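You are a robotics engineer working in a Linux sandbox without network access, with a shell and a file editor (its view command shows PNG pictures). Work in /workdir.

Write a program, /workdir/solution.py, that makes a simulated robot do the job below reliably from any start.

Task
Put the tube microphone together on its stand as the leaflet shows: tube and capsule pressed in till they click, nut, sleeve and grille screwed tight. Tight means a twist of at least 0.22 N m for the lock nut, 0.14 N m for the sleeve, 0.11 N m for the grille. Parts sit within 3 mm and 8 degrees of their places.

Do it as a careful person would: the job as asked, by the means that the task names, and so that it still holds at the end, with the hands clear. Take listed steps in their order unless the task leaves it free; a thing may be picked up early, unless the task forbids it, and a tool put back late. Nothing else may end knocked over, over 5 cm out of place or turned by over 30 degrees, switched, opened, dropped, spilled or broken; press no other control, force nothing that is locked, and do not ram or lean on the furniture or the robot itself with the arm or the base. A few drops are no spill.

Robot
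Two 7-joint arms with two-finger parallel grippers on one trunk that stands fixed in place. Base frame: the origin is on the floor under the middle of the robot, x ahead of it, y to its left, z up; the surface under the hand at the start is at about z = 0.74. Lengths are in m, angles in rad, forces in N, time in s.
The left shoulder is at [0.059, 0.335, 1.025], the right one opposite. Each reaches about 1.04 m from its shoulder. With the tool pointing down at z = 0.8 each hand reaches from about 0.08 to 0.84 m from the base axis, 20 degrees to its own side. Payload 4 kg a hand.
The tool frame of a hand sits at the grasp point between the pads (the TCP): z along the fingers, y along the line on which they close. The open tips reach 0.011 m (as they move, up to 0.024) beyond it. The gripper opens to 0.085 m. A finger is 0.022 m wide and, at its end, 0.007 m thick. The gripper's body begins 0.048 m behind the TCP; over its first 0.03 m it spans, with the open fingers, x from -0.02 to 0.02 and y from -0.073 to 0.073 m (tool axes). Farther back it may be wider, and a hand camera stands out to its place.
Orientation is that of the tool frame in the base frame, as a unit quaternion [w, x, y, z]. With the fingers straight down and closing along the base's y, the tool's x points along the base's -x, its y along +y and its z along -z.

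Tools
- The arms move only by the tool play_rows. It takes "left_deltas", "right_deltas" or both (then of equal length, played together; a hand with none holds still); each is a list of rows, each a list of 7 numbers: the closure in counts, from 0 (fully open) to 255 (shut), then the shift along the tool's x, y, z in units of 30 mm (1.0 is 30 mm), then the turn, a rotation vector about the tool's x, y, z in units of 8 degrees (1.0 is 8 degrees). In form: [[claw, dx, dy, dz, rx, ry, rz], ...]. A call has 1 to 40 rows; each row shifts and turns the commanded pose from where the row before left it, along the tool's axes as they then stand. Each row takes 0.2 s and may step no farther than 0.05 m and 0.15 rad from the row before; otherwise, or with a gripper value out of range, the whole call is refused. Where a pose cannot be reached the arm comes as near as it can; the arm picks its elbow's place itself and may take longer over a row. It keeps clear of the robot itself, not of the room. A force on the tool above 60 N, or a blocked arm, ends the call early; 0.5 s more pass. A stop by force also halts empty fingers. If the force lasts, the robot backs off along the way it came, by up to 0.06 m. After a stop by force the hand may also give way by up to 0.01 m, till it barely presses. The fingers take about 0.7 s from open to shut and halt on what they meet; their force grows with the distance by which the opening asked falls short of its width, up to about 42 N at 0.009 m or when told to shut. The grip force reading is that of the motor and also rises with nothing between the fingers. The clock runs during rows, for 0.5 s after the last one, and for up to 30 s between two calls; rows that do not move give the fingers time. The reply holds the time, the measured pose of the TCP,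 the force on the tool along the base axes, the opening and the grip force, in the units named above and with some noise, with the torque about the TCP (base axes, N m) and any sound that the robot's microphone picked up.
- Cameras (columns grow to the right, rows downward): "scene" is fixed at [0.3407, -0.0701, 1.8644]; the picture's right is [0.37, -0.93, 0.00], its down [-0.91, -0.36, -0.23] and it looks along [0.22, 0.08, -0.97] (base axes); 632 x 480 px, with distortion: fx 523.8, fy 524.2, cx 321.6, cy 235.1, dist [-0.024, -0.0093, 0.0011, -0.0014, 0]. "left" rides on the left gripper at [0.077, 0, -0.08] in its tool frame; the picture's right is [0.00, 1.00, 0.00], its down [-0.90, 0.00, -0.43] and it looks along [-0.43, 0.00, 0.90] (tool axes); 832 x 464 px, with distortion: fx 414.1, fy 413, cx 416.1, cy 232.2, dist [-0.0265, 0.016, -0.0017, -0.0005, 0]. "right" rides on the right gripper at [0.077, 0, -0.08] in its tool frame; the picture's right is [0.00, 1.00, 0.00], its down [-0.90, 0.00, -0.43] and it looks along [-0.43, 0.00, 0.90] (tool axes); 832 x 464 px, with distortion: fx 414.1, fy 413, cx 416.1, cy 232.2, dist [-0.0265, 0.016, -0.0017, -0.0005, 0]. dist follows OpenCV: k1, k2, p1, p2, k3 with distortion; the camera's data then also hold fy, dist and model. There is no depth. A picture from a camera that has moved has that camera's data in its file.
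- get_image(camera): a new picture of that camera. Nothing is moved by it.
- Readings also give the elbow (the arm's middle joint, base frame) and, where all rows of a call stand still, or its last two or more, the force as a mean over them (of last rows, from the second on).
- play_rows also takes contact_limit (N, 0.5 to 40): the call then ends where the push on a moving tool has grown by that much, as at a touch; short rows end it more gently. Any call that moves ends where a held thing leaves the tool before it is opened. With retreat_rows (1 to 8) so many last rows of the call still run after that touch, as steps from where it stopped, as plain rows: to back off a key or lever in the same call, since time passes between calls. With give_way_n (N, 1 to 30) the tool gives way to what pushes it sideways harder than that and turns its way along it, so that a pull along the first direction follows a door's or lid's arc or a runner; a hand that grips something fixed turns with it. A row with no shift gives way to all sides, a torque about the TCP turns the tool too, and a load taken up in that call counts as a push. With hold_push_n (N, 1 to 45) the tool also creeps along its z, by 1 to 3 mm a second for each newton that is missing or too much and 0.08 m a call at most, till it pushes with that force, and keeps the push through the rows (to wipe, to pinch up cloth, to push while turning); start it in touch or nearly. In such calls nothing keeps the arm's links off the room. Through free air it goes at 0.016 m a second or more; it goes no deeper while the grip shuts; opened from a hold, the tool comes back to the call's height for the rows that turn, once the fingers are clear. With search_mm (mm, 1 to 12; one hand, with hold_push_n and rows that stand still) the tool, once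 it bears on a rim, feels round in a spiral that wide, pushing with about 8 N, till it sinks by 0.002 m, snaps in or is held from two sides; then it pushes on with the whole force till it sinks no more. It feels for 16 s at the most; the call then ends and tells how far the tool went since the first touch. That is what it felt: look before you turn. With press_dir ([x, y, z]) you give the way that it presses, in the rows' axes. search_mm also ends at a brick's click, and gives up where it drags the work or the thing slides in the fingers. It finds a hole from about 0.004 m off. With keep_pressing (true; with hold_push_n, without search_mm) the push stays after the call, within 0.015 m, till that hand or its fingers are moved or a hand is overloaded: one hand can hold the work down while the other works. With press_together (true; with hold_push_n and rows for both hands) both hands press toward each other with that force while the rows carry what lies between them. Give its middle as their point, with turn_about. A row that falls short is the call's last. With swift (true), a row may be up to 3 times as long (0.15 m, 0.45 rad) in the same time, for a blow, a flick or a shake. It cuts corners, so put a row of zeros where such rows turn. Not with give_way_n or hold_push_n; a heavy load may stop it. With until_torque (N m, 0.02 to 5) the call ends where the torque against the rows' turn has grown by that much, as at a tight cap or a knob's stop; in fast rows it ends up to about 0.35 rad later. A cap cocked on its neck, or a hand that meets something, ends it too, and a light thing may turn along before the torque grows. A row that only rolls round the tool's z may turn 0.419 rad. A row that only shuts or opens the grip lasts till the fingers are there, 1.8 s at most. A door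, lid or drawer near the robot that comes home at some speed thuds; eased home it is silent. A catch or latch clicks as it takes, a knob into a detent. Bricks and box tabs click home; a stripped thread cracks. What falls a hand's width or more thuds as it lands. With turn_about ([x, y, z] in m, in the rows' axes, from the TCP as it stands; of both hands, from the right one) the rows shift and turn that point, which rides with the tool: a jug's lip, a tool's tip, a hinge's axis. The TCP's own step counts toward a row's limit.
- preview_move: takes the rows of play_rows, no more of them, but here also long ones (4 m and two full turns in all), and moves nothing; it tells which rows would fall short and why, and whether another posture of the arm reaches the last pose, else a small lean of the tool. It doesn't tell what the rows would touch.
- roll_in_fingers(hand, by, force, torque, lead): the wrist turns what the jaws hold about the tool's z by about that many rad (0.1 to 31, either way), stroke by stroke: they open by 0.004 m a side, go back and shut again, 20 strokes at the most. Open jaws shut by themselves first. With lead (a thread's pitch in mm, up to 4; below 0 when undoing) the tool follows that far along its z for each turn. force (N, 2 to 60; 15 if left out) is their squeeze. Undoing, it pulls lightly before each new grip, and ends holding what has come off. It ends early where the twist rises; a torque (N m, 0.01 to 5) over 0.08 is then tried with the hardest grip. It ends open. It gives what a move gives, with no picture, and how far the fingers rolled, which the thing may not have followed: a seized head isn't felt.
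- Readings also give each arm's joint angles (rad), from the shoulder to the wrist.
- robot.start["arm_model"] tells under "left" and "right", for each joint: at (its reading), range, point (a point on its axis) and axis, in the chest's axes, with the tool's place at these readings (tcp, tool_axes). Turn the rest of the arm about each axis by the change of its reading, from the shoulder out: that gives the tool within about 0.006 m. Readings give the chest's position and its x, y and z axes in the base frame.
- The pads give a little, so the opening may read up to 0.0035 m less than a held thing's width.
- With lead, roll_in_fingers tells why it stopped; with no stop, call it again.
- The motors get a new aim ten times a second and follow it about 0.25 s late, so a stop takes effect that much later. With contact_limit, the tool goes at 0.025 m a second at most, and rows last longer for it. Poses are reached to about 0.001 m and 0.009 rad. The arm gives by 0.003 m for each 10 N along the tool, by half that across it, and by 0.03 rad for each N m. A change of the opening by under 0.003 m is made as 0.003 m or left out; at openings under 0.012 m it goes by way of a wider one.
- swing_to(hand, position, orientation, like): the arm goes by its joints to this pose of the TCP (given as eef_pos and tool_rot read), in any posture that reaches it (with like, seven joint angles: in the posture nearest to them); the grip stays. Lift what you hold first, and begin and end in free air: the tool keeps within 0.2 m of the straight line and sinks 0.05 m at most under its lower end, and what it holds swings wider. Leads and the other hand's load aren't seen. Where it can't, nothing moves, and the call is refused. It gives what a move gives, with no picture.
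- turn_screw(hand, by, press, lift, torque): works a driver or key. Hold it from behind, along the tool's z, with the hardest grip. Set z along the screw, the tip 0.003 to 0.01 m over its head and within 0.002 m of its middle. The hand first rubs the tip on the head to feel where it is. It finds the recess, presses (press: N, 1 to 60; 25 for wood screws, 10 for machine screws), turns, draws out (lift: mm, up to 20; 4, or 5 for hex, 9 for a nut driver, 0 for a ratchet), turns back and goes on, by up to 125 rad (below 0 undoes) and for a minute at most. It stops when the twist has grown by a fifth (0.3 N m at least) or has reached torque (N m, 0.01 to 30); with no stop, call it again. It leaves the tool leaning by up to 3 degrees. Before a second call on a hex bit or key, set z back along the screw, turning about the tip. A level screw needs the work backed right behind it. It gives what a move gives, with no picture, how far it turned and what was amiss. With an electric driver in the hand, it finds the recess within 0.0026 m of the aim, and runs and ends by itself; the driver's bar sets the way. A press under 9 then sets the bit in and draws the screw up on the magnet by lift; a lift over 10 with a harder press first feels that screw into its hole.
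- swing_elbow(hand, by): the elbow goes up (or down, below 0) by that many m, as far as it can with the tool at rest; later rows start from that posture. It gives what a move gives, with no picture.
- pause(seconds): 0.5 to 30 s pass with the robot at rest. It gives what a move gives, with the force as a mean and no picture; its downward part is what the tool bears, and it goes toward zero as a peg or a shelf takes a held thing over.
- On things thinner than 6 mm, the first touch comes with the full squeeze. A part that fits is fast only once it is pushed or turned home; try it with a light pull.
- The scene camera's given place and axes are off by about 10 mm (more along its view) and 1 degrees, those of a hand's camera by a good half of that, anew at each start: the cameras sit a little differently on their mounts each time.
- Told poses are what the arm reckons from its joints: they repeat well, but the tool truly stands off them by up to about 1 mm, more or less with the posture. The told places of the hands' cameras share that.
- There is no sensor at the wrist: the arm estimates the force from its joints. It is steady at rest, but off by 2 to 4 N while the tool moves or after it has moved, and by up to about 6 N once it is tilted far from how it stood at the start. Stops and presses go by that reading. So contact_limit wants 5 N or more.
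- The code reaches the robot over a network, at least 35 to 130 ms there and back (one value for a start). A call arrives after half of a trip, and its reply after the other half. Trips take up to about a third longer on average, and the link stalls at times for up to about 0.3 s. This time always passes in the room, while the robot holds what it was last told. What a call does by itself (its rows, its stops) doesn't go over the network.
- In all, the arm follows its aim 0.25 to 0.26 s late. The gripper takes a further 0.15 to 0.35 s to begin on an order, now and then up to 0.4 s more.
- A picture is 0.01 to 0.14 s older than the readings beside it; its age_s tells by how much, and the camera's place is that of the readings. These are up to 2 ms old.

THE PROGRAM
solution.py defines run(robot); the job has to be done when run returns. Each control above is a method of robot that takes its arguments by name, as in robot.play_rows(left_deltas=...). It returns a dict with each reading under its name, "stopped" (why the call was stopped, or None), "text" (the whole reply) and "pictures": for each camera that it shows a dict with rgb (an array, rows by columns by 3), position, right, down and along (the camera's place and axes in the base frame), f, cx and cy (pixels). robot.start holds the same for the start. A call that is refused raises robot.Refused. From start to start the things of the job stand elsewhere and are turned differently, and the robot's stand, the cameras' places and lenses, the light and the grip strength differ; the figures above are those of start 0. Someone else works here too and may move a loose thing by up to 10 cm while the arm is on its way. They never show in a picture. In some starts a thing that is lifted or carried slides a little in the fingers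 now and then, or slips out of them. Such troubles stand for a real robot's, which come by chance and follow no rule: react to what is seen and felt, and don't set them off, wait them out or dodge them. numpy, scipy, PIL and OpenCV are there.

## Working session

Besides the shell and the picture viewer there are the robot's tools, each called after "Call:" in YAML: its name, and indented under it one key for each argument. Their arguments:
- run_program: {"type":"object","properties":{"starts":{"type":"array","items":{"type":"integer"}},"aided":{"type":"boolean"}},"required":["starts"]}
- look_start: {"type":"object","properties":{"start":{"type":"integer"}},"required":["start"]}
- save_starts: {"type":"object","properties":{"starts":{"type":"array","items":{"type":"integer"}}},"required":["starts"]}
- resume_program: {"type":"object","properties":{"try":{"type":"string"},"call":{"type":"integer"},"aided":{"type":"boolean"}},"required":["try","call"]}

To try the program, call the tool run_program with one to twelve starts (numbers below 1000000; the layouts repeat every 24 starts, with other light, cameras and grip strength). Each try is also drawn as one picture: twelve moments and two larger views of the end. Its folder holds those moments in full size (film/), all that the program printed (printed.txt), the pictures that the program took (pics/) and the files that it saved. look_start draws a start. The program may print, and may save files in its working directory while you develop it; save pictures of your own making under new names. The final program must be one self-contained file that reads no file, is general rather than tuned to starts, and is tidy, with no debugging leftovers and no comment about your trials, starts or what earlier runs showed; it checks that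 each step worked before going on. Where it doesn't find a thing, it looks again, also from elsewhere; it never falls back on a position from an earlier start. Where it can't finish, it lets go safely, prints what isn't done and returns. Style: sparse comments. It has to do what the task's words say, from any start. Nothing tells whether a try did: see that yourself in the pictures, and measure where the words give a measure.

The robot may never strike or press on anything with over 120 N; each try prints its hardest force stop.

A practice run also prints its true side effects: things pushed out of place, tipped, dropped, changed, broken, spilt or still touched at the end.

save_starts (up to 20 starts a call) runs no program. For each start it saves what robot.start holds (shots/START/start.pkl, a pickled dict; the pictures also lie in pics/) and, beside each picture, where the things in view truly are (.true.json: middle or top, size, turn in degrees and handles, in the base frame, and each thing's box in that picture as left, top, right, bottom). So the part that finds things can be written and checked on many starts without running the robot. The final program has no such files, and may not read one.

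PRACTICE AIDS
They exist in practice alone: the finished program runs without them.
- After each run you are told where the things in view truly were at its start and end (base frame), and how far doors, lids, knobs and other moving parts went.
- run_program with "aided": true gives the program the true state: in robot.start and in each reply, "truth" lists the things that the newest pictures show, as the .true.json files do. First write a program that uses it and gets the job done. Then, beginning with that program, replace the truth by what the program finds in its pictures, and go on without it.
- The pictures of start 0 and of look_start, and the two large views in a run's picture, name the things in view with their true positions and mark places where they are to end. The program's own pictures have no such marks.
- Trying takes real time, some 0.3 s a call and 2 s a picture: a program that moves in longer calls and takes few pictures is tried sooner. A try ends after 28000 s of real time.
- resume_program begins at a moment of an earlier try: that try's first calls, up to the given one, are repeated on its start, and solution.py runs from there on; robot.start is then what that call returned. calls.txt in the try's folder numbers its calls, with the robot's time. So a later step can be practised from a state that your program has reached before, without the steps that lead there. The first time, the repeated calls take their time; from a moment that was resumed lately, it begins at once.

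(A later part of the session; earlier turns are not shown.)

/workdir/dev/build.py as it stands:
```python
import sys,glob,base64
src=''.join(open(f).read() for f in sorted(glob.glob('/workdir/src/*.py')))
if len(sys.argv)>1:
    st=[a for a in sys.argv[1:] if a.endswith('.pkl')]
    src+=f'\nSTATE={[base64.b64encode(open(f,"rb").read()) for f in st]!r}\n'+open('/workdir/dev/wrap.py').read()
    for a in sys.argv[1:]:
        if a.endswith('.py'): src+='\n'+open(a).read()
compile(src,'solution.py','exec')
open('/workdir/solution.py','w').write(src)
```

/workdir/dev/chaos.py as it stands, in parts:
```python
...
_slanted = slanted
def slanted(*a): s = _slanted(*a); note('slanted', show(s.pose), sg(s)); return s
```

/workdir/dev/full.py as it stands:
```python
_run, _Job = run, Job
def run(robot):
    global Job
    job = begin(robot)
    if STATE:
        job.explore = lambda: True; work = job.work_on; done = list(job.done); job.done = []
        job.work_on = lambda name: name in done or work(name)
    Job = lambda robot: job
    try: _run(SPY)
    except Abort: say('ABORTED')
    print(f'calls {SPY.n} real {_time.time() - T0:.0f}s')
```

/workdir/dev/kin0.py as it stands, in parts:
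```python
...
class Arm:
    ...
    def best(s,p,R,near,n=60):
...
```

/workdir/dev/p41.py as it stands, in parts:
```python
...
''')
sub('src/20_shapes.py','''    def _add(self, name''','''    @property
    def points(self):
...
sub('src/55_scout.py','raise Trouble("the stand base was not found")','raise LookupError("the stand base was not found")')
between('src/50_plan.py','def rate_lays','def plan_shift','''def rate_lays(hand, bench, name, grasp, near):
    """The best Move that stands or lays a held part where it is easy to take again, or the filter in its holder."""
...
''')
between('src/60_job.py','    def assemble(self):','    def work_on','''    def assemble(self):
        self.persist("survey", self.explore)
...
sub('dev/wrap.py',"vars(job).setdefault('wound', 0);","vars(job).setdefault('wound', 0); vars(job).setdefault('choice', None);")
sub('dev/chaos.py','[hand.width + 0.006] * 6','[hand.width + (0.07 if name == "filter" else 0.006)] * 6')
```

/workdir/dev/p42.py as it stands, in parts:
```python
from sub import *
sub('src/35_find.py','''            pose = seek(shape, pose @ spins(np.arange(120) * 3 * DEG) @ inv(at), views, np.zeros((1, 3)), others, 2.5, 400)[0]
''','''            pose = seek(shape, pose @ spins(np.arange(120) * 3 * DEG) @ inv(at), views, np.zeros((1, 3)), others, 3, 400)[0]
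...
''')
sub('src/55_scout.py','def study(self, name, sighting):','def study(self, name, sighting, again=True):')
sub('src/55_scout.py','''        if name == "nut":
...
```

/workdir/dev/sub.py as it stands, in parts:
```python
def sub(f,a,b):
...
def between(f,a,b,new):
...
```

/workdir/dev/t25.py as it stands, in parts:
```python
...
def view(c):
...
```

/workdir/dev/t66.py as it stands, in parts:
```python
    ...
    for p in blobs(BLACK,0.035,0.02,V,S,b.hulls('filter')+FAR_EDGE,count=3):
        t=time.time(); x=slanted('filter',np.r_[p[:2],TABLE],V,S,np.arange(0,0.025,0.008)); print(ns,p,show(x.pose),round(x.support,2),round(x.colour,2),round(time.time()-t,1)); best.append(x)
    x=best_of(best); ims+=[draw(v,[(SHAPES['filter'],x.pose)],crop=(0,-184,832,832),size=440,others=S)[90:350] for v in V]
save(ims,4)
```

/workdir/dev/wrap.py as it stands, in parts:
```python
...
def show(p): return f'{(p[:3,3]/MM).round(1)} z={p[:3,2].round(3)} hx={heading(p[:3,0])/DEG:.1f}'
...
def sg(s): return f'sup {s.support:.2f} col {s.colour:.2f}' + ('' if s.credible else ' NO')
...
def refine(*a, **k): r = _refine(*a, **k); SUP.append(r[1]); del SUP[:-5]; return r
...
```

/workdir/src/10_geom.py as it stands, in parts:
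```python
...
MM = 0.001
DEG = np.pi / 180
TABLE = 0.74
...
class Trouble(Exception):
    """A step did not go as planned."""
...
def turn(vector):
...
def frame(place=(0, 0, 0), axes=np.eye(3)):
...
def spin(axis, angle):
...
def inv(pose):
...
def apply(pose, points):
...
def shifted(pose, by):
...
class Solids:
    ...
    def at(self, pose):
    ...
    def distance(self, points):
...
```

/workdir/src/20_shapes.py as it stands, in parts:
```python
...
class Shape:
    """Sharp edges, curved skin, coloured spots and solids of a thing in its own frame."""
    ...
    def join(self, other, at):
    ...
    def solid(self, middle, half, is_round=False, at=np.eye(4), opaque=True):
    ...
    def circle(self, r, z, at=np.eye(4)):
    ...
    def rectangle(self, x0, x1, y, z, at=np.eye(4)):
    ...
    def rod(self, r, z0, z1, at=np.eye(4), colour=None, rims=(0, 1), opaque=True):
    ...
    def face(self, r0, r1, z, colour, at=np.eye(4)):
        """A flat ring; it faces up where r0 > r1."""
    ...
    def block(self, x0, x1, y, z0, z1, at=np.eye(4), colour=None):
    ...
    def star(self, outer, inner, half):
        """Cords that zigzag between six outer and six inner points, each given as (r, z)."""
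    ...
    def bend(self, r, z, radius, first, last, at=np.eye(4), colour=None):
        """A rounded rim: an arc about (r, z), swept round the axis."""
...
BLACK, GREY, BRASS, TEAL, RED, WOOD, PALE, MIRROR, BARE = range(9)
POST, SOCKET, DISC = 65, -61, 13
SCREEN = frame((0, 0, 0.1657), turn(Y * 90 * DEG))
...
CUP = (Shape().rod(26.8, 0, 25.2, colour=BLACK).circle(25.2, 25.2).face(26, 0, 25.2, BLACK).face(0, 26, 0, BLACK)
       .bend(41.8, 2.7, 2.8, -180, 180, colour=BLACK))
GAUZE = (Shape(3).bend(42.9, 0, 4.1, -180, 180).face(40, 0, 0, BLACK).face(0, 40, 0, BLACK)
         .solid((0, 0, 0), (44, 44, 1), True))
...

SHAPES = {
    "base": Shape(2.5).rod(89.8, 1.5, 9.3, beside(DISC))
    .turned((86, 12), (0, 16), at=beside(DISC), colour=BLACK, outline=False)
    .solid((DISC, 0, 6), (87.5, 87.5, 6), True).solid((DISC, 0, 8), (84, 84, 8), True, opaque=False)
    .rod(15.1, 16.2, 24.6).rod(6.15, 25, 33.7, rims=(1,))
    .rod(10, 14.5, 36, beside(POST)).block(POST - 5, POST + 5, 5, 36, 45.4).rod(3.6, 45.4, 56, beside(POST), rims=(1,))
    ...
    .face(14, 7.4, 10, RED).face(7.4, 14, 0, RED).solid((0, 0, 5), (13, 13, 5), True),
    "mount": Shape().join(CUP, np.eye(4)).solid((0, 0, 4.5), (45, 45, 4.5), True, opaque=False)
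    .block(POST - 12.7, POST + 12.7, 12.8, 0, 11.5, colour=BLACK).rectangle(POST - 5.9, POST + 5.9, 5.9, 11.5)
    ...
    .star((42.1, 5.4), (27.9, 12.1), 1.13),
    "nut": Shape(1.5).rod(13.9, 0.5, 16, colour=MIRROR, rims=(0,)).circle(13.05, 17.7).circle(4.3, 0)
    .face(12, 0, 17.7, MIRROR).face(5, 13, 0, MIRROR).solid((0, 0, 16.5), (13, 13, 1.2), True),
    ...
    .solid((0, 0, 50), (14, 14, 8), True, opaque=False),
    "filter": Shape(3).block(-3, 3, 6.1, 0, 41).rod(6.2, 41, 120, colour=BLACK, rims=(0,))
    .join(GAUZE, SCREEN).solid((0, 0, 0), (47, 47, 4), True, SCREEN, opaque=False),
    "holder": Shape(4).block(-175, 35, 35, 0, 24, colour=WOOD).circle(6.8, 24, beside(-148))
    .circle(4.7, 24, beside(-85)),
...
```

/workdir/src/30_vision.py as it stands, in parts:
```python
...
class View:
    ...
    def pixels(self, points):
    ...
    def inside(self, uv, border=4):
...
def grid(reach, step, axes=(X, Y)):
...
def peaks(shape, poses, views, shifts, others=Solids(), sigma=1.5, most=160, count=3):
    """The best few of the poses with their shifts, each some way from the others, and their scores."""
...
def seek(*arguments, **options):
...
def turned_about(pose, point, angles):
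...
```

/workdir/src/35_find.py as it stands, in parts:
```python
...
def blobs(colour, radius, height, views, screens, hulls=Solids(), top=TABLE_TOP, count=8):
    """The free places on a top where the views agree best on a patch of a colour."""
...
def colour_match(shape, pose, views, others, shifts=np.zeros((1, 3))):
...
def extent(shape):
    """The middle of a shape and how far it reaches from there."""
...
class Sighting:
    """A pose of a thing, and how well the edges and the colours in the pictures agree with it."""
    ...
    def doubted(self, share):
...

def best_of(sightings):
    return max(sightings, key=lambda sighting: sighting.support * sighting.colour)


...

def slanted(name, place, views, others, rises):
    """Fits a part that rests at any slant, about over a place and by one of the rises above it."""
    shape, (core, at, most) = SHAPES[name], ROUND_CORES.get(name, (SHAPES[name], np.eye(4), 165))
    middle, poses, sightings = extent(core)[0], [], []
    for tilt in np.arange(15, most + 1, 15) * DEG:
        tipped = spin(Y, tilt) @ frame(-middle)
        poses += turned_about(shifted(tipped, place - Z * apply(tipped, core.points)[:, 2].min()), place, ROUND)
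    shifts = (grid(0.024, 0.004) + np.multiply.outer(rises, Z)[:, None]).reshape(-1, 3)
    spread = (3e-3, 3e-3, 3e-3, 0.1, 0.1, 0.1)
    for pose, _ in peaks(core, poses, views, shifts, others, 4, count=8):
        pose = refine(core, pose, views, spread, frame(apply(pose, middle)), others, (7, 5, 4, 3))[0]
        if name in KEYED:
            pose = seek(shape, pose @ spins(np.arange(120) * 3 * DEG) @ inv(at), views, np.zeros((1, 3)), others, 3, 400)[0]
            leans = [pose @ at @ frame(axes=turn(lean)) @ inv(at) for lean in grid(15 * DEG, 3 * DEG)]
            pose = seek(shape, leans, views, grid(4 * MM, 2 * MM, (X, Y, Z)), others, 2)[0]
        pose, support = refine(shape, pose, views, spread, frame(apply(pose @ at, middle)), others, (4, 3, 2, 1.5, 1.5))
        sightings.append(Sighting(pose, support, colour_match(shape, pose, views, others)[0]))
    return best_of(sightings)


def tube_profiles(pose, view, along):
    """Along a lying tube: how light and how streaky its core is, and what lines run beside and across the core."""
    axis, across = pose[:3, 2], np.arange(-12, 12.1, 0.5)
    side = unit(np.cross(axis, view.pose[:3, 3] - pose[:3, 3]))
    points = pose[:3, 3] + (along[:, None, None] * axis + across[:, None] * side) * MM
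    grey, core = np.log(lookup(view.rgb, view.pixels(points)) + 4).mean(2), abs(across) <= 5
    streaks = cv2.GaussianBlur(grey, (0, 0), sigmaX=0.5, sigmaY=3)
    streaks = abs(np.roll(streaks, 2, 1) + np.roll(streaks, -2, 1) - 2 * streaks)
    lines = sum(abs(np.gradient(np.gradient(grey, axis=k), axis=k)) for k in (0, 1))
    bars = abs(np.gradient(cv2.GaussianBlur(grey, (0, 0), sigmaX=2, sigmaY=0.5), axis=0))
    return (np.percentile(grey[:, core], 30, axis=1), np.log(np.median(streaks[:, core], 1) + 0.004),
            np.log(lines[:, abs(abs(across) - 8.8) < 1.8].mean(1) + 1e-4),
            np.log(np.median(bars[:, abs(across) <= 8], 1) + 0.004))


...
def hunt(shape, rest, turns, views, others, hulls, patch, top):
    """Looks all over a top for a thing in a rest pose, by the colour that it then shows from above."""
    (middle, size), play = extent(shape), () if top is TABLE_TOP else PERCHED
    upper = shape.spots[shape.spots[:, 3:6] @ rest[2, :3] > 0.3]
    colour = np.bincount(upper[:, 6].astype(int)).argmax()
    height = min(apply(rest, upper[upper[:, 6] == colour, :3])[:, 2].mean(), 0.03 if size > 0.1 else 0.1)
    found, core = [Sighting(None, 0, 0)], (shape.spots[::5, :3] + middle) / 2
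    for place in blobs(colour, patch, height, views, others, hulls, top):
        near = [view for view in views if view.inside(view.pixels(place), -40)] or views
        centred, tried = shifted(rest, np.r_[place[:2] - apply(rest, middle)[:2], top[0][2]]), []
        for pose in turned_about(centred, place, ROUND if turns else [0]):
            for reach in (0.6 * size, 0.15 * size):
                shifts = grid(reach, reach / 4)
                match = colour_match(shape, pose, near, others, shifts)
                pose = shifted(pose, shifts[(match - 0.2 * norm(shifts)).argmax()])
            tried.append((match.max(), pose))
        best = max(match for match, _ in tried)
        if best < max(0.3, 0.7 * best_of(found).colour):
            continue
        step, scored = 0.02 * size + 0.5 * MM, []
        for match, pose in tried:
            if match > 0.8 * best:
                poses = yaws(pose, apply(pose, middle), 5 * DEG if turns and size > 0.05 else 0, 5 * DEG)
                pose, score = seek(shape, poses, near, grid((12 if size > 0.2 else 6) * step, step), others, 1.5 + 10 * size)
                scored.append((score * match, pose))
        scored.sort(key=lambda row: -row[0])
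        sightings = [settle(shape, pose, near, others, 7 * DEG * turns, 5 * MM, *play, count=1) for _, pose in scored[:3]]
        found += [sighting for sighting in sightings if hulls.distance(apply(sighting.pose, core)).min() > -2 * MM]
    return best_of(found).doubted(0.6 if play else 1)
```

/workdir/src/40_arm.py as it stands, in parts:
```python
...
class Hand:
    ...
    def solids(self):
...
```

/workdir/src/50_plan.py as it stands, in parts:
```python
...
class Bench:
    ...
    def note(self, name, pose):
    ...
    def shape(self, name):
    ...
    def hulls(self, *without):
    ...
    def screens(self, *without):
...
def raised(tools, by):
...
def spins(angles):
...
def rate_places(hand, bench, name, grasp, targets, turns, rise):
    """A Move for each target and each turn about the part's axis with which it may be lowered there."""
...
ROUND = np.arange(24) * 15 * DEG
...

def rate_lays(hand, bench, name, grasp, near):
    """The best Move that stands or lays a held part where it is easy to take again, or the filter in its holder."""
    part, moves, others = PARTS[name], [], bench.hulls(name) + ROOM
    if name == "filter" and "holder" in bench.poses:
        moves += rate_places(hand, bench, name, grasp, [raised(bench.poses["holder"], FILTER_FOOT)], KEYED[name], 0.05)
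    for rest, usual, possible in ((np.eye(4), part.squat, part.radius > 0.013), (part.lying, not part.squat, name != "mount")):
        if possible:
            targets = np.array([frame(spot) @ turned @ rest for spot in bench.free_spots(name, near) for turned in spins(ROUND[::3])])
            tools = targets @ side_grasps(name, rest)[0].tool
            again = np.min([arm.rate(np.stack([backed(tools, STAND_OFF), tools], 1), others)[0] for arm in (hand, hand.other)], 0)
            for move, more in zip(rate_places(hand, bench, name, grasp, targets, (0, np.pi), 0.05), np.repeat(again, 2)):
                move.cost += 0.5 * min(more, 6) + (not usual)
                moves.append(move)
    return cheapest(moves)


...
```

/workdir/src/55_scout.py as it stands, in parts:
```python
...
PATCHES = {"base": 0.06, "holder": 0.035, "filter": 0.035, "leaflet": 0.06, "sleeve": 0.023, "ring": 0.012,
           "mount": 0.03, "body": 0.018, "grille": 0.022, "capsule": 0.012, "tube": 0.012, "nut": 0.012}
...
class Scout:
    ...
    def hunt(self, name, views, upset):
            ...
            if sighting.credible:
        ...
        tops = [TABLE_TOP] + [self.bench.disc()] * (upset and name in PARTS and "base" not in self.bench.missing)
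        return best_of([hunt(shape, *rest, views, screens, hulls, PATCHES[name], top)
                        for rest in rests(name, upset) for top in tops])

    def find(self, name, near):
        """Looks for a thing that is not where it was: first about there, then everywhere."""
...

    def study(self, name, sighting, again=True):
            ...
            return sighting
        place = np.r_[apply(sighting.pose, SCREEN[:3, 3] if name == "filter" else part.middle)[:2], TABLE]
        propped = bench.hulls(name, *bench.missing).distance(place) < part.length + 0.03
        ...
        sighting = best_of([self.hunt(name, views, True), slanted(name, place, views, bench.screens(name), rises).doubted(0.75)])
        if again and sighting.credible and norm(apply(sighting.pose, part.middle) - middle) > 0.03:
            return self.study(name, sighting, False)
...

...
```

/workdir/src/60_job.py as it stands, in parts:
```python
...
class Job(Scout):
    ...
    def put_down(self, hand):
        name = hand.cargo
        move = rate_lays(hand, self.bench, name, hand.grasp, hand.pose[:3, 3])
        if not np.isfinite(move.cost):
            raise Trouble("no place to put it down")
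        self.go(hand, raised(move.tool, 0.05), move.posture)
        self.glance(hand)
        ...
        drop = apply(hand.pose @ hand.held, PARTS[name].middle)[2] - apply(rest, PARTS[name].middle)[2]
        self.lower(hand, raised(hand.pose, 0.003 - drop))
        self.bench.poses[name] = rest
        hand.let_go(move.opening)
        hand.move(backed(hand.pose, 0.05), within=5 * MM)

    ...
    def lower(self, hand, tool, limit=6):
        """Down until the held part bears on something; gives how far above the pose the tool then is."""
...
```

View /workdir/pics/a.png

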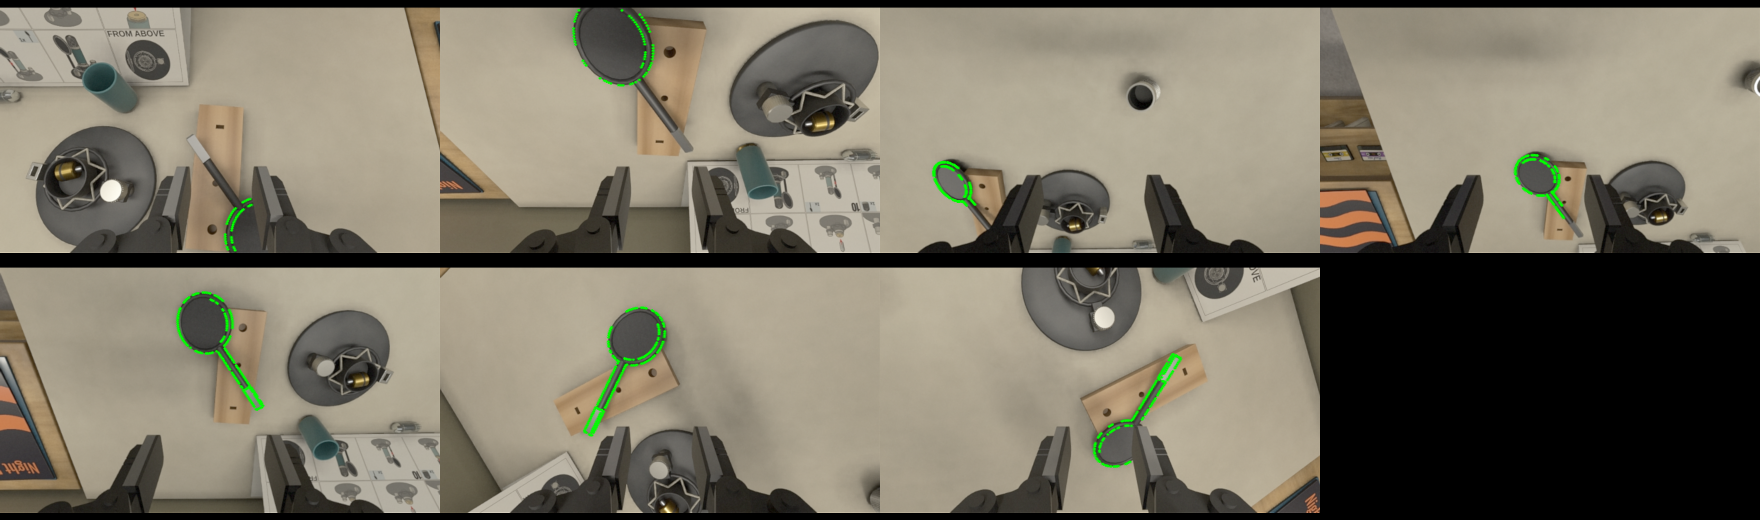

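```bash
cd /workdir/dev; grep -n -A3 '"mount": Shape\|"filter": Shape' ../src/20_shapes.py; cat > p43.py <<'E'
from sub import *
between('src/20_shapes.py','    "mount": Shape()','    "nut": Shape','''    "mount": Shape().join(CUP, np.eye(4)).join(EYE, np.eye(4)).solid((0, 0, 4.5), (45, 45, 4.5), True, opaque=False),
''')
between('src/20_shapes.py','    "filter": Shape(3)','    "holder": Shape','''    "filter": Shape(3).join(STEM, np.eye(4)).join(GAUZE, SCREEN).solid((0, 0, 0), (47, 47, 4), True, SCREEN, opaque=False),
''')
between('src/20_shapes.py','GAUZE = (','\nSHAPES = {','''EYE = (Shape().block(POST - 12.7, POST + 12.7, 12.8, 0, 11.5, colour=BLACK).rectangle(POST - 5.9, POST + 5.9, 5.9, 11.5)
       .rectangle(POST - 5.9, POST + 5.9, 5.9, 0).block(41, POST - 12.7, 6.7, 0, 11.5).star((42.1, 5.4), (27.9, 12.1), 1.13))
GAUZE = (Shape(3).bend(42.9, 0, 4.1, -180, 180).face(40, 0, 1, BLACK).face(0, 40, -1, BLACK)
         .solid((0, 0, 0), (44, 44, 1), True))
STEM = Shape(3).block(-3, 3, 6.1, 0, 41).rod(6.2, 41, 120, colour=BLACK, rims=(0,))
NUT_HOLE = Shape(0.8).circle(4.3, 0)
# Of the parts that are not round: the round piece, its place and its greatest slant, and the rest.
PIECES = {"mount": (CUP, np.eye(4), 60, EYE), "filter": (GAUZE, SCREEN, 90, STEM)}
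''')
between('src/35_find.py','def slanted(','def tube_profiles','''def slanted(name, place, views, others, propped):
    """Fits a part that rests at any slant about over a place, on the table or propped on something."""
    shape, (core, at, most, rest) = SHAPES[name], PIECES.get(name, (SHAPES[name], np.eye(4), 165, None))
    middle, poses, sightings = extent(core)[0], [], [UNSEEN]
    place = np.r_[place[:2], TABLE]
    views = [view for view in views if view.inside(view.pixels(place), -40)] or views
    for tilt in np.arange(15, most + 1, 15) * DEG:
        tipped = spin(Y, tilt) @ frame(-middle)
        poses += turned_about(shifted(tipped, place - Z * apply(tipped, core.points)[:, 2].min()), place, ROUND)
    shifts = np.vstack([grid(0.024, 0.004) + Z * rise * MM for rise in ((0, 8, 16, 24) if propped else (0,))])
    spread = (3e-3, 3e-3, 3e-3, 0.1, 0.1, 0.1)
    for pose, _ in peaks(core, poses, views, shifts, others, 4, count=8):
        pose = refine(core, pose, views, spread, frame(apply(pose, middle)), others, (7, 5, 4, 3))[0]
        if rest:
            turns = pose @ spins(np.arange(120) * 3 * DEG) @ inv(at)
            pose = seek(rest, turns, views, np.zeros((1, 3)), others + core.solids.at(pose), 3, 400)[0]
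            leans = [pose @ at @ frame(axes=turn(lean)) @ inv(at) for lean in grid(15 * DEG, 3 * DEG)]
            pose = seek(shape, leans, views, grid(4 * MM, 2 * MM, (X, Y, Z)), others, 2)[0]
        pose, support = refine(shape, pose, views, spread, frame(apply(pose @ at, middle)), others, (4, 3, 2, 1.5, 1.5))
        if -6 * MM < apply(pose, shape.points)[:, 2].min() - TABLE < (0.04 if propped else 6 * MM):
            sightings.append(Sighting(pose, support, colour_match(shape, pose, views, others)[0]))
    return best_of(sightings).doubted(0.75)


''')
sub('src/35_find.py','''def best_of(sightings):''','''UNSEEN = Sighting(None, 0, 0)


def best_of(sightings):''')
sub('src/35_find.py','[Sighting(None, 0, 0)]','[UNSEEN]')
sub('src/55_scout.py','Sighting(None, 0, 0)','UNSEEN')
between('src/55_scout.py','        place = np.r_[apply(sighting.pose, SCREEN','        if again and','''        place = apply(sighting.pose, SCREEN[:3, 3] if name == "filter" else part.middle)
        propped = bench.hulls(name, *bench.missing).distance(place) < part.length + 0.03
        sighting = best_of([self.hunt(name, views, True), slanted(name, place, views, bench.screens(name), propped)])
''')
between('src/55_scout.py','        return best_of([hunt(shape, *rest','    def find(','''        best = best_of([hunt(shape, *rest, views, screens, hulls, PATCHES[name], top)
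                        for rest in rests(name, upset) for top in tops[:1 if name == "filter" else 2]])
        if upset and name == "filter" and best.support < 0.3:  # it is so long that it seldom comes to lie flat
            places = blobs(BLACK, PATCHES[name], 0.025, views, screens, hulls, count=2)
            return best_of([best] + [slanted(name, place, views, screens, True) for place in places])
        return best

''')
sub('src/50_plan.py','def rate_lays(hand, bench, name, grasp, near):','def rate_lays(hand, bench, name, grasp, near, lift=0.0):')
sub('src/50_plan.py','rate_places(hand, bench, name, grasp, targets, (0, np.pi), 0.05), np.repeat','rate_places(hand, bench, name, grasp, raised(targets, lift), (0, np.pi), 0.05), np.repeat')
sub('src/60_job.py','''        move = rate_lays(hand, self.bench, name, hand.grasp, hand.pose[:3, 3])
        if not np.isfinite(move.cost):
            raise Trouble("no place to put it down")
''','''        for lift in (0, 0.008, 0.02):  # the fingertips may reach the table before the part does
            move = rate_lays(hand, self.bench, name, hand.grasp, hand.pose[:3, 3], lift)
            if np.isfinite(move.cost):
                break
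        else:
            raise Trouble("no place to put it down")
''')
sub('src/60_job.py','''        self.lower(hand, raised(hand.pose, 0.003 - drop))
        self.bench.poses[name] = rest
''','''        self.lower(hand, raised(hand.pose, 0.003 - drop))
        self.bench.poses[name] = raised(rest, -lift)
''')
sub('dev/chaos.py',"note('slanted', show(s.pose), sg(s))","note('slanted', s.pose is not None and show(s.pose), sg(s))")
E
python3 p43.py; sed -i "s/np.arange(0,0.025,0.008)/True/; s/show(x.pose)/x.pose is not None and show(x.pose)/" t63.py t65.py t66.py; sed -i 's/^    ims+=\[draw.*//' t65.py; sed -i 's/^save.*//' t65.py; (python3 t66.py; python3 t63.py | grep slanted) & python3 t65.py > /tmp/o65; wait; cat /tmp/o65; cat t11.py | cut -c1-200
```

```text
147:    "mount": Shape().join(CUP, np.eye(4)).solid((0, 0, 4.5), (45, 45, 4.5), True, opaque=False)
148-    .block(POST - 12.7, POST + 12.7, 12.8, 0, 11.5, colour=BLACK).rectangle(POST - 5.9, POST + 5.9, 5.9, 11.5)
149-    .rectangle(POST - 5.9, POST + 5.9, 5.9, 0).block(41, POST - 12.7, 6.7, 0, 11.5)
150-    .star((42.1, 5.4), (27.9, 12.1), 1.13),
--
170:    "filter": Shape(3).block(-3, 3, 6.1, 0, 41).rod(6.2, 41, 120, colour=BLACK, rims=(0,))
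171-    .join(GAUZE, SCREEN).solid((0, 0, 0), (47, 47, 4), True, SCREEN, opaque=False),
172-    "holder": Shape(4).block(-175, 35, 35, 0, 24, colour=WOOD).circle(6.8, 24, beside(-148))
173-    .circle(4.7, 24, beside(-85)),
(635, 637) [ 0.62  -0.225  0.76 ] [ 740.24 -125.08  802.64] z=[-0.781 -0.568 -0.26 ] hx=-101.9 0.46 0.99 11.5
(635, 637) [0.8067 0.1717 0.76  ] False 0.0 0 12.6
(635, 637) [ 0.6783 -0.2017  0.76  ] [ 583.42 -172.01  915.74] z=[ 0.602 -0.004 -0.798] hx=-67.0 0.06 0.63 15.7
(657, 659, 661) [ 0.6083 -0.225   0.76  ] [ 740.66 -124.61  800.56] z=[-0.783 -0.569 -0.25 ] hx=-100.6 0.34 0.76 18.3
(657, 659, 661) [ 0.8883 -0.365   0.76  ] [ 766.6  -310.97  875.19] z=[ 0.765 -0.462 -0.449] hx=59.8 0.14 0.57 10.0
(657, 659, 661) [0.41   0.1483 0.76  ] [590.08 215.39 826.09] z=[-0.909 -0.337 -0.244] hx=118.8 0.08 0.31 9.9
(721, 723) [ 0.6083 -0.225   0.76  ] [ 740.45 -125.25  800.68] z=[-0.782 -0.567 -0.258] hx=-102.1 0.52 0.99 11.6
(721, 723) [ 0.6667 -0.2017  0.76  ] False 0.0 0 14.4
(721, 723) [ 0.55   -0.2017  0.76  ] [ 730.01 -144.    800.4 ] z=[-0.954 -0.283 -0.093] hx=-75.5 0.05 0.45 16.0
   slanted [668.98 224.8  760.45] z=[0.389 0.311 0.867] hx=-30.8 0.26 0.91 29.8
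   slanted [669.04 224.93 761.04] z=[0.387 0.306 0.87 ] hx=-30.7 0.24 0.93 44.7
034_start257 [500, 502] [ 0.5098 -0.1082  0.746 ] [604.56  72.47 742.72] z=[-0.46  -0.884  0.081] hx=138.6 0.33 0.99 14.2
034_start259 [565, 567] [0.6753 0.244  0.7628] [680.02 212.13 969.88] z=[-0.054  0.033 -0.998] hx=-107.7 0.08 0.79 16.9
034_start262 [549, 552] [ 0.5226 -0.051   0.746 ] [683.28 -91.9  748.25] z=[-0.968  0.251 -0.018] hx=122.7 0.36 0.98 12.6
034_start264 [638, 640] [ 0.6456 -0.107   0.7634] [ 800.55 -167.    787.89] z=[-0.935  0.326 -0.141] hx=86.5 0.42 0.97 12.8
from t7 import *
R=pickle.load(open('sv_truth.pkl','rb'))
for s in map(int,sys.argv[1:]):
    V,T=load_survey(s); V=V[:6]; mounts,poses=R[s]; job=Job(mock(s)); B=job.bench; t0=time.time()
    views={h:[v for v in V if v.cam==h.side] for h in job.hands}
    job.first_sight(views); line=f'{s} {time.time()-t0:.0f}s base {apart(B.poses["base"],poses["base"])[0]/MM:.1f} '+' '.join(f'{apart(h.mount,mounts[h.side])[0]/MM:.1f}' for h in job.hands)
    log={}; h0=job.hunt
    job.hunt=lambda n,v,u: log.setdefault(n,h0(n,v,u))
    job.review(V,False)
    for n,g in log.items():
        if g.pose is None: line+=f' | {n} NONE'; continue
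        p=g.pose; m=extent(SHAPES[n])[0]
        d=norm(apply(p,m)-apply(poses[n],m))/MM if n in poses else 0; ax=2 if n in('sleeve','grille','capsule','tube','ring','nut','body') else 0; a=np.degrees(np.arccos(np.clip(p[:3,ax]@poses[n][:3,a
        if d>4 or a>6 or g.support<0.2 or g.colour<0.7: line+=f' | {n[:4]} {g.support:.2f} {g.colour:.2f}'+(f' **{d:.0f}mm {a:.0f}d' if d>4 or a>6 else '')
    print(line,B.missing,f'{time.time()-t0:.0f}s',flush=True)
```

```bash
cd /workdir/dev; grep -c "UNSEEN" ../src/*.py | paste -sd' '; (python3 t11.py 100 101 102 103 104 105 > /tmp/oa & python3 t11.py 106 107 108 109 110 111 > /tmp/ob; wait); cat /tmp/oa /tmp/ob | cut -c1-200
```

```text
../src/10_geom.py:0 ../src/20_shapes.py:0 ../src/30_vision.py:0 ../src/35_find.py:3 ../src/40_arm.py:0 ../src/50_plan.py:0 ../src/55_scout.py:1 ../src/60_job.py:0
100 4s base 1.8 0.0 0.0 set() 58s
101 4s base 0.5 0.0 0.0 | caps 0.24 0.73 **1mm 7d set() 47s
102 4s base 2.3 0.0 0.0 | leaf 0.44 0.94 **5mm 0d | caps 0.28 0.71 **1mm 9d set() 49s
103 4s base 0.8 0.0 0.0 | leaf 0.40 0.91 **5mm 0d set() 50s
104 3s base 4.3 0.3 0.9 | hold 0.32 0.94 **4mm 1d | leaf 0.40 0.91 **4mm 0d | body 0.17 0.81 | gril 0.19 0.94 | caps 0.17 0.72 **2mm 11d {'capsule'} 54s
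105 3s base 1.3 0.1 0.0 set() 50s
106 4s base 1.3 0.0 0.0 set() 52s
107 4s base 2.0 0.0 0.0 set() 56s
108 4s base 1.6 0.1 0.0 | leaf 0.41 0.93 **4mm 0d | slee 0.33 0.84 **6mm 180d set() 47s
109 4s base 2.6 0.0 0.0 | leaf 0.35 0.95 **4mm 0d | nut 0.25 0.66 set() 50s
110 4s base 2.8 0.1 0.0 set() 50s
111 4s base 0.5 0.0 0.1 set() 39s
```

```bash
cd /workdir; python3 dev/build.py dev/full.py
```

```text
(no output)
```

Call:
run_program:
  starts: [347,353,355,357,358,336]

```text
start 347: the program ran to its end; ended at 746 s after 275 calls; force stops 0; side effects: mc mount is still touched; picture: runs/037_start347/film.png
truly, at the start (base frame, m): stand base middle [0.614, 0.109, 0.768], turned -92.0 degrees; rubber ring middle [0.763, 0.346, 0.745], turned 19.0 degrees; shock mount middle [0.647, 0.28, 0.751], turned -96.0 degrees; microphone body middle [0.463, 0.403, 0.763], turned -78.0 degrees; pop filter middle [0.669, -0.179, 0.851], turned -67.0 degrees; lock nut middle [0.55, 0.406, 0.749], turned 157.0 degrees; vacuum tube middle [0.471, 0.03, 0.75], turned 139.0 degrees; sleeve middle [0.729, -0.077, 0.763], turned 109.0 degrees; capsule middle [0.486, -0.239, 0.752], turned 48.0 degrees; grille middle [0.611, -0.044, 0.763], turned 42.0 degrees; parts holder middle [0.604, -0.207, 0.752], turned -67.0 degrees
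truly, at the end (base frame, m): stand base middle [0.614, 0.109, 0.768], turned -92.0 degrees; rubber ring middle [0.603, 0.107, 0.776], turned 8.0 degrees; shock mount middle [0.614, 0.11, 0.845], turned -93.0 degrees; microphone body middle [0.463, 0.403, 0.763], turned -78.0 degrees; pop filter middle [0.669, -0.179, 0.851], turned -67.0 degrees; vacuum tube middle [0.471, 0.03, 0.75], turned 139.0 degrees; sleeve middle [0.729, -0.077, 0.763], turned 109.0 degrees; capsule middle [0.486, -0.239, 0.752], turned 48.0 degrees; grille middle [0.611, -0.044, 0.763], turned 42.0 degrees; microphone leaflet middle [0.884, 0.095, 0.873], turned -90.0 degrees; parts holder middle [0.604, -0.207, 0.752], turned -67.0 degrees
ring: it could not be lifted: stopped in row 2 (left hand): the held thing left the tool; the commanded pose is now the measured one; trying again
mount: it is not where it was; trying again
mount: it does not go onto its seat; trying again
mount: the left arm was stopped: stopped (left hand): the held thing left the tool; the commanded pose is now the measured one; trying again
mount: it does not go onto its seat; trying again
ABORTED
calls 275 real 1080s

start 353: the program ran to its end; ended at 1040 s after 359 calls; force stops 0; side effects: none; picture: runs/037_start353/film.png
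truly, at the start (base frame, m): stand base middle [0.467, 0.146, 0.768], turned 148.0 degrees; rubber ring middle [0.631, -0.035, 0.745], turned 156.0 degrees; shock mount middle [0.725, 0.267, 0.751], turned -104.0 degrees; microphone body middle [0.785, 0.462, 0.763], turned -136.0 degrees; pop filter middle [0.731, -0.119, 0.851], turned -92.0 degrees; lock nut middle [0.55, 0.31, 0.749], turned 177.0 degrees; vacuum tube middle [0.643, 0.103, 0.75], turned 6.0 degrees; sleeve middle [0.724, 0.111, 0.763], turned 8.0 degrees; capsule middle [0.543, -0.037, 0.752], turned 19.0 degrees; grille middle [0.411, -0.128, 0.763], turned -157.0 degrees; parts holder middle [0.662, -0.116, 0.752], turned -92.0 degrees
truly, at the end (base frame, m): stand base middle [0.467, 0.146, 0.768], turned 148.0 degrees; shock mount middle [0.465, 0.143, 0.787], turned 148.0 degrees; microphone body middle [0.475, 0.157, 0.803], turned 95.0 degrees; pop filter middle [0.507, 0.207, 0.865], turned 150.0 degrees; lock nut middle [0.44, 0.102, 0.797], turned 157.0 degrees; sleeve middle [0.475, 0.157, 0.861], turned 42.0 degrees; grille middle [0.475, 0.157, 0.925], turned 54.0 degrees
ring: it could not be lifted: stopped in row 3 (left hand): the held thing left the tool; the commanded pose is now the measured one; trying again
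The microphone is assembled.
calls 357 real 1146s

start 355: the program ran to its end; ended at 982 s after 341 calls; force stops 0; side effects: none; picture: runs/037_start355/film.png
truly, at the start (base frame, m): stand base middle [0.646, 0.127, 0.768], turned -174.0 degrees; rubber ring middle [0.388, 0.156, 0.745], turned -134.0 degrees; shock mount middle [0.686, 0.33, 0.751], turned -99.0 degrees; microphone body middle [0.708, 0.526, 0.763], turned -109.0 degrees; pop filter middle [0.7, -0.13, 0.851], turned -90.0 degrees; lock nut middle [0.655, 0.459, 0.749], turned -117.0 degrees; vacuum tube middle [0.462, 0.014, 0.75], turned 120.0 degrees; sleeve middle [0.598, -0.254, 0.763], turned -140.0 degrees; capsule middle [0.529, -0.069, 0.752], turned -27.0 degrees; grille middle [0.432, 0.228, 0.763], turned 0.0 degrees; parts holder middle [0.63, -0.13, 0.752], turned -90.0 degrees
truly, at the end (base frame, m): stand base middle [0.647, 0.127, 0.768], turned -174.0 degrees; shock mount middle [0.648, 0.124, 0.787], turned -176.0 degrees; microphone body middle [0.648, 0.14, 0.803], turned 143.0 degrees; pop filter middle [0.638, 0.201, 0.865], turned -174.0 degrees; lock nut middle [0.652, 0.075, 0.797], turned 167.0 degrees; sleeve middle [0.648, 0.14, 0.861], turned 101.0 degrees; grille middle [0.648, 0.14, 0.925], turned 138.0 degrees
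The microphone is assembled.
calls 339 real 1101s

start 357: the program ran to its end; ended at 1317 s after 507 calls; force stops 0; side effects: mc sleeve is still touched; picture: runs/037_start357/film.png
truly, at the start (base frame, m): stand base middle [0.489, 0.108, 0.768], turned -98.0 degrees; rubber ring middle [0.646, 0.142, 0.745], turned -135.0 degrees; shock mount middle [0.711, 0.309, 0.751], turned 11.0 degrees; microphone body middle [0.585, 0.406, 0.763], turned 62.0 degrees; pop filter middle [0.758, -0.163, 0.851], turned -101.0 degrees; lock nut middle [0.666, 0.5, 0.749], turned -85.0 degrees; vacuum tube middle [0.517, -0.109, 0.75], turned -18.0 degrees; sleeve middle [0.75, 0.007, 0.763], turned -179.0 degrees; capsule middle [0.515, -0.046, 0.752], turned -15.0 degrees; grille middle [0.767, -0.276, 0.763], turned 51.0 degrees; parts holder middle [0.689, -0.15, 0.752], turned -101.0 degrees
truly, at the end (base frame, m): stand base middle [0.489, 0.108, 0.768], turned -98.0 degrees; shock mount middle [0.492, 0.107, 0.787], turned -98.0 degrees; microphone body middle [0.481, 0.112, 0.9], turned 160.0 degrees; pop filter middle [0.758, -0.163, 0.851], turned -101.0 degrees; sleeve middle [0.48, 0.112, 0.961], turned 83.0 degrees; capsule middle [0.477, -0.332, 0.752], turned 82.0 degrees; grille middle [0.767, -0.276, 0.763], turned 51.0 degrees; parts holder middle [0.689, -0.15, 0.752], turned -101.0 degrees
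ring: the left arm was stopped: stopped (left hand): the held thing left the tool; the commanded pose is now the measured one; trying again
ring: the left hand did not get to its place: stopped in row 2 (left hand): the held thing left the tool; the commanded pose is now the measured one; trying again
mount: it does not go onto its seat; trying again
sleeve: the right arm was stopped: stopped (right hand): the held thing left the tool; the commanded pose is now the measured one; trying again
sleeve: it does not go onto its seat; trying again
sleeve: it is not on its seat; trying again
sleeve: it does not go onto its seat; trying again
ABORTED
calls 506 real 1480s

start 358: the program ran to its end; ended at 1208 s after 417 calls; force stops 0; side effects: none; picture: runs/037_start358/film.png
truly, at the start (base frame, m): stand base middle [0.7, 0.071, 0.768], turned -82.0 degrees; rubber ring middle [0.588, 0.216, 0.745], turned 178.0 degrees; shock mount middle [0.539, 0.39, 0.751], turned -120.0 degrees; microphone body middle [0.703, 0.357, 0.763], turned 47.0 degrees; pop filter middle [0.73, -0.177, 0.851], turned -83.0 degrees; lock nut middle [0.68, 0.435, 0.749], turned 179.0 degrees; vacuum tube middle [0.583, -0.129, 0.751], turned 79.0 degrees; sleeve middle [0.488, -0.016, 0.763], turned -14.0 degrees; capsule middle [0.672, -0.266, 0.752], turned -106.0 degrees; grille middle [0.513, 0.173, 0.763], turned -136.0 degrees; parts holder middle [0.661, -0.184, 0.752], turned -83.0 degrees
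truly, at the end (base frame, m): stand base middle [0.705, 0.137, 0.768], turned -84.0 degrees; shock mount middle [0.708, 0.138, 0.787], turned -83.0 degrees; microphone body middle [0.693, 0.136, 0.803], turned -5.0 degrees; pop filter middle [0.632, 0.13, 0.865], turned -84.0 degrees; lock nut middle [0.756, 0.143, 0.797], turned 77.0 degrees; sleeve middle [0.693, 0.136, 0.861], turned 162.0 degrees; grille middle [0.693, 0.136, 0.925], turned 108.0 degrees
sleeve: it could not be lifted: stopped in row 7 (left hand): the held thing left the tool; the commanded pose is now the measured one; trying again
The microphone is assembled.
calls 417 real 1296s

start 336: the program ran to its end; ended at 1473 s after 536 calls; force stops 0; side effects: none; picture: runs/037_start336/film.png
truly, at the start (base frame, m): stand base middle [0.68, 0.024, 0.768], turned 169.0 degrees; rubber ring middle [0.588, 0.286, 0.745], turned -42.0 degrees; shock mount middle [0.708, 0.333, 0.751], turned -118.0 degrees; microphone body middle [0.872, 0.446, 0.763], turned 77.0 degrees; pop filter middle [0.763, -0.168, 0.851], turned -94.0 degrees; lock nut middle [0.572, 0.17, 0.749], turned 61.0 degrees; vacuum tube middle [0.52, -0.154, 0.75], turned 16.0 degrees; sleeve middle [0.694, -0.308, 0.763], turned 126.0 degrees; capsule middle [0.541, -0.2, 0.752], turned -109.0 degrees; grille middle [0.524, 0.059, 0.763], turned 101.0 degrees; parts holder middle [0.694, -0.163, 0.752], turned -94.0 degrees
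truly, at the end (base frame, m): stand base middle [0.68, 0.023, 0.768], turned 169.0 degrees; shock mount middle [0.68, 0.02, 0.787], turned 168.0 degrees; microphone body middle [0.684, 0.036, 0.803], turned 55.0 degrees; pop filter middle [0.694, 0.095, 0.865], turned 169.0 degrees; lock nut middle [0.67, -0.028, 0.797], turned 18.0 degrees; sleeve middle [0.684, 0.036, 0.861], turned -121.0 degrees; grille middle [0.684, 0.036, 0.925], turned 64.0 degrees
mount: the left arm was stopped: stopped (left hand): the held thing left the tool; the commanded pose is now the measured one; trying again
grille: it could not be lifted: stopped in row 7 (left hand): the held thing left the tool; the commanded pose is now the measured one; trying again
filter: it does not go home; trying again
The microphone is assembled.
calls 533 real 1652s
```

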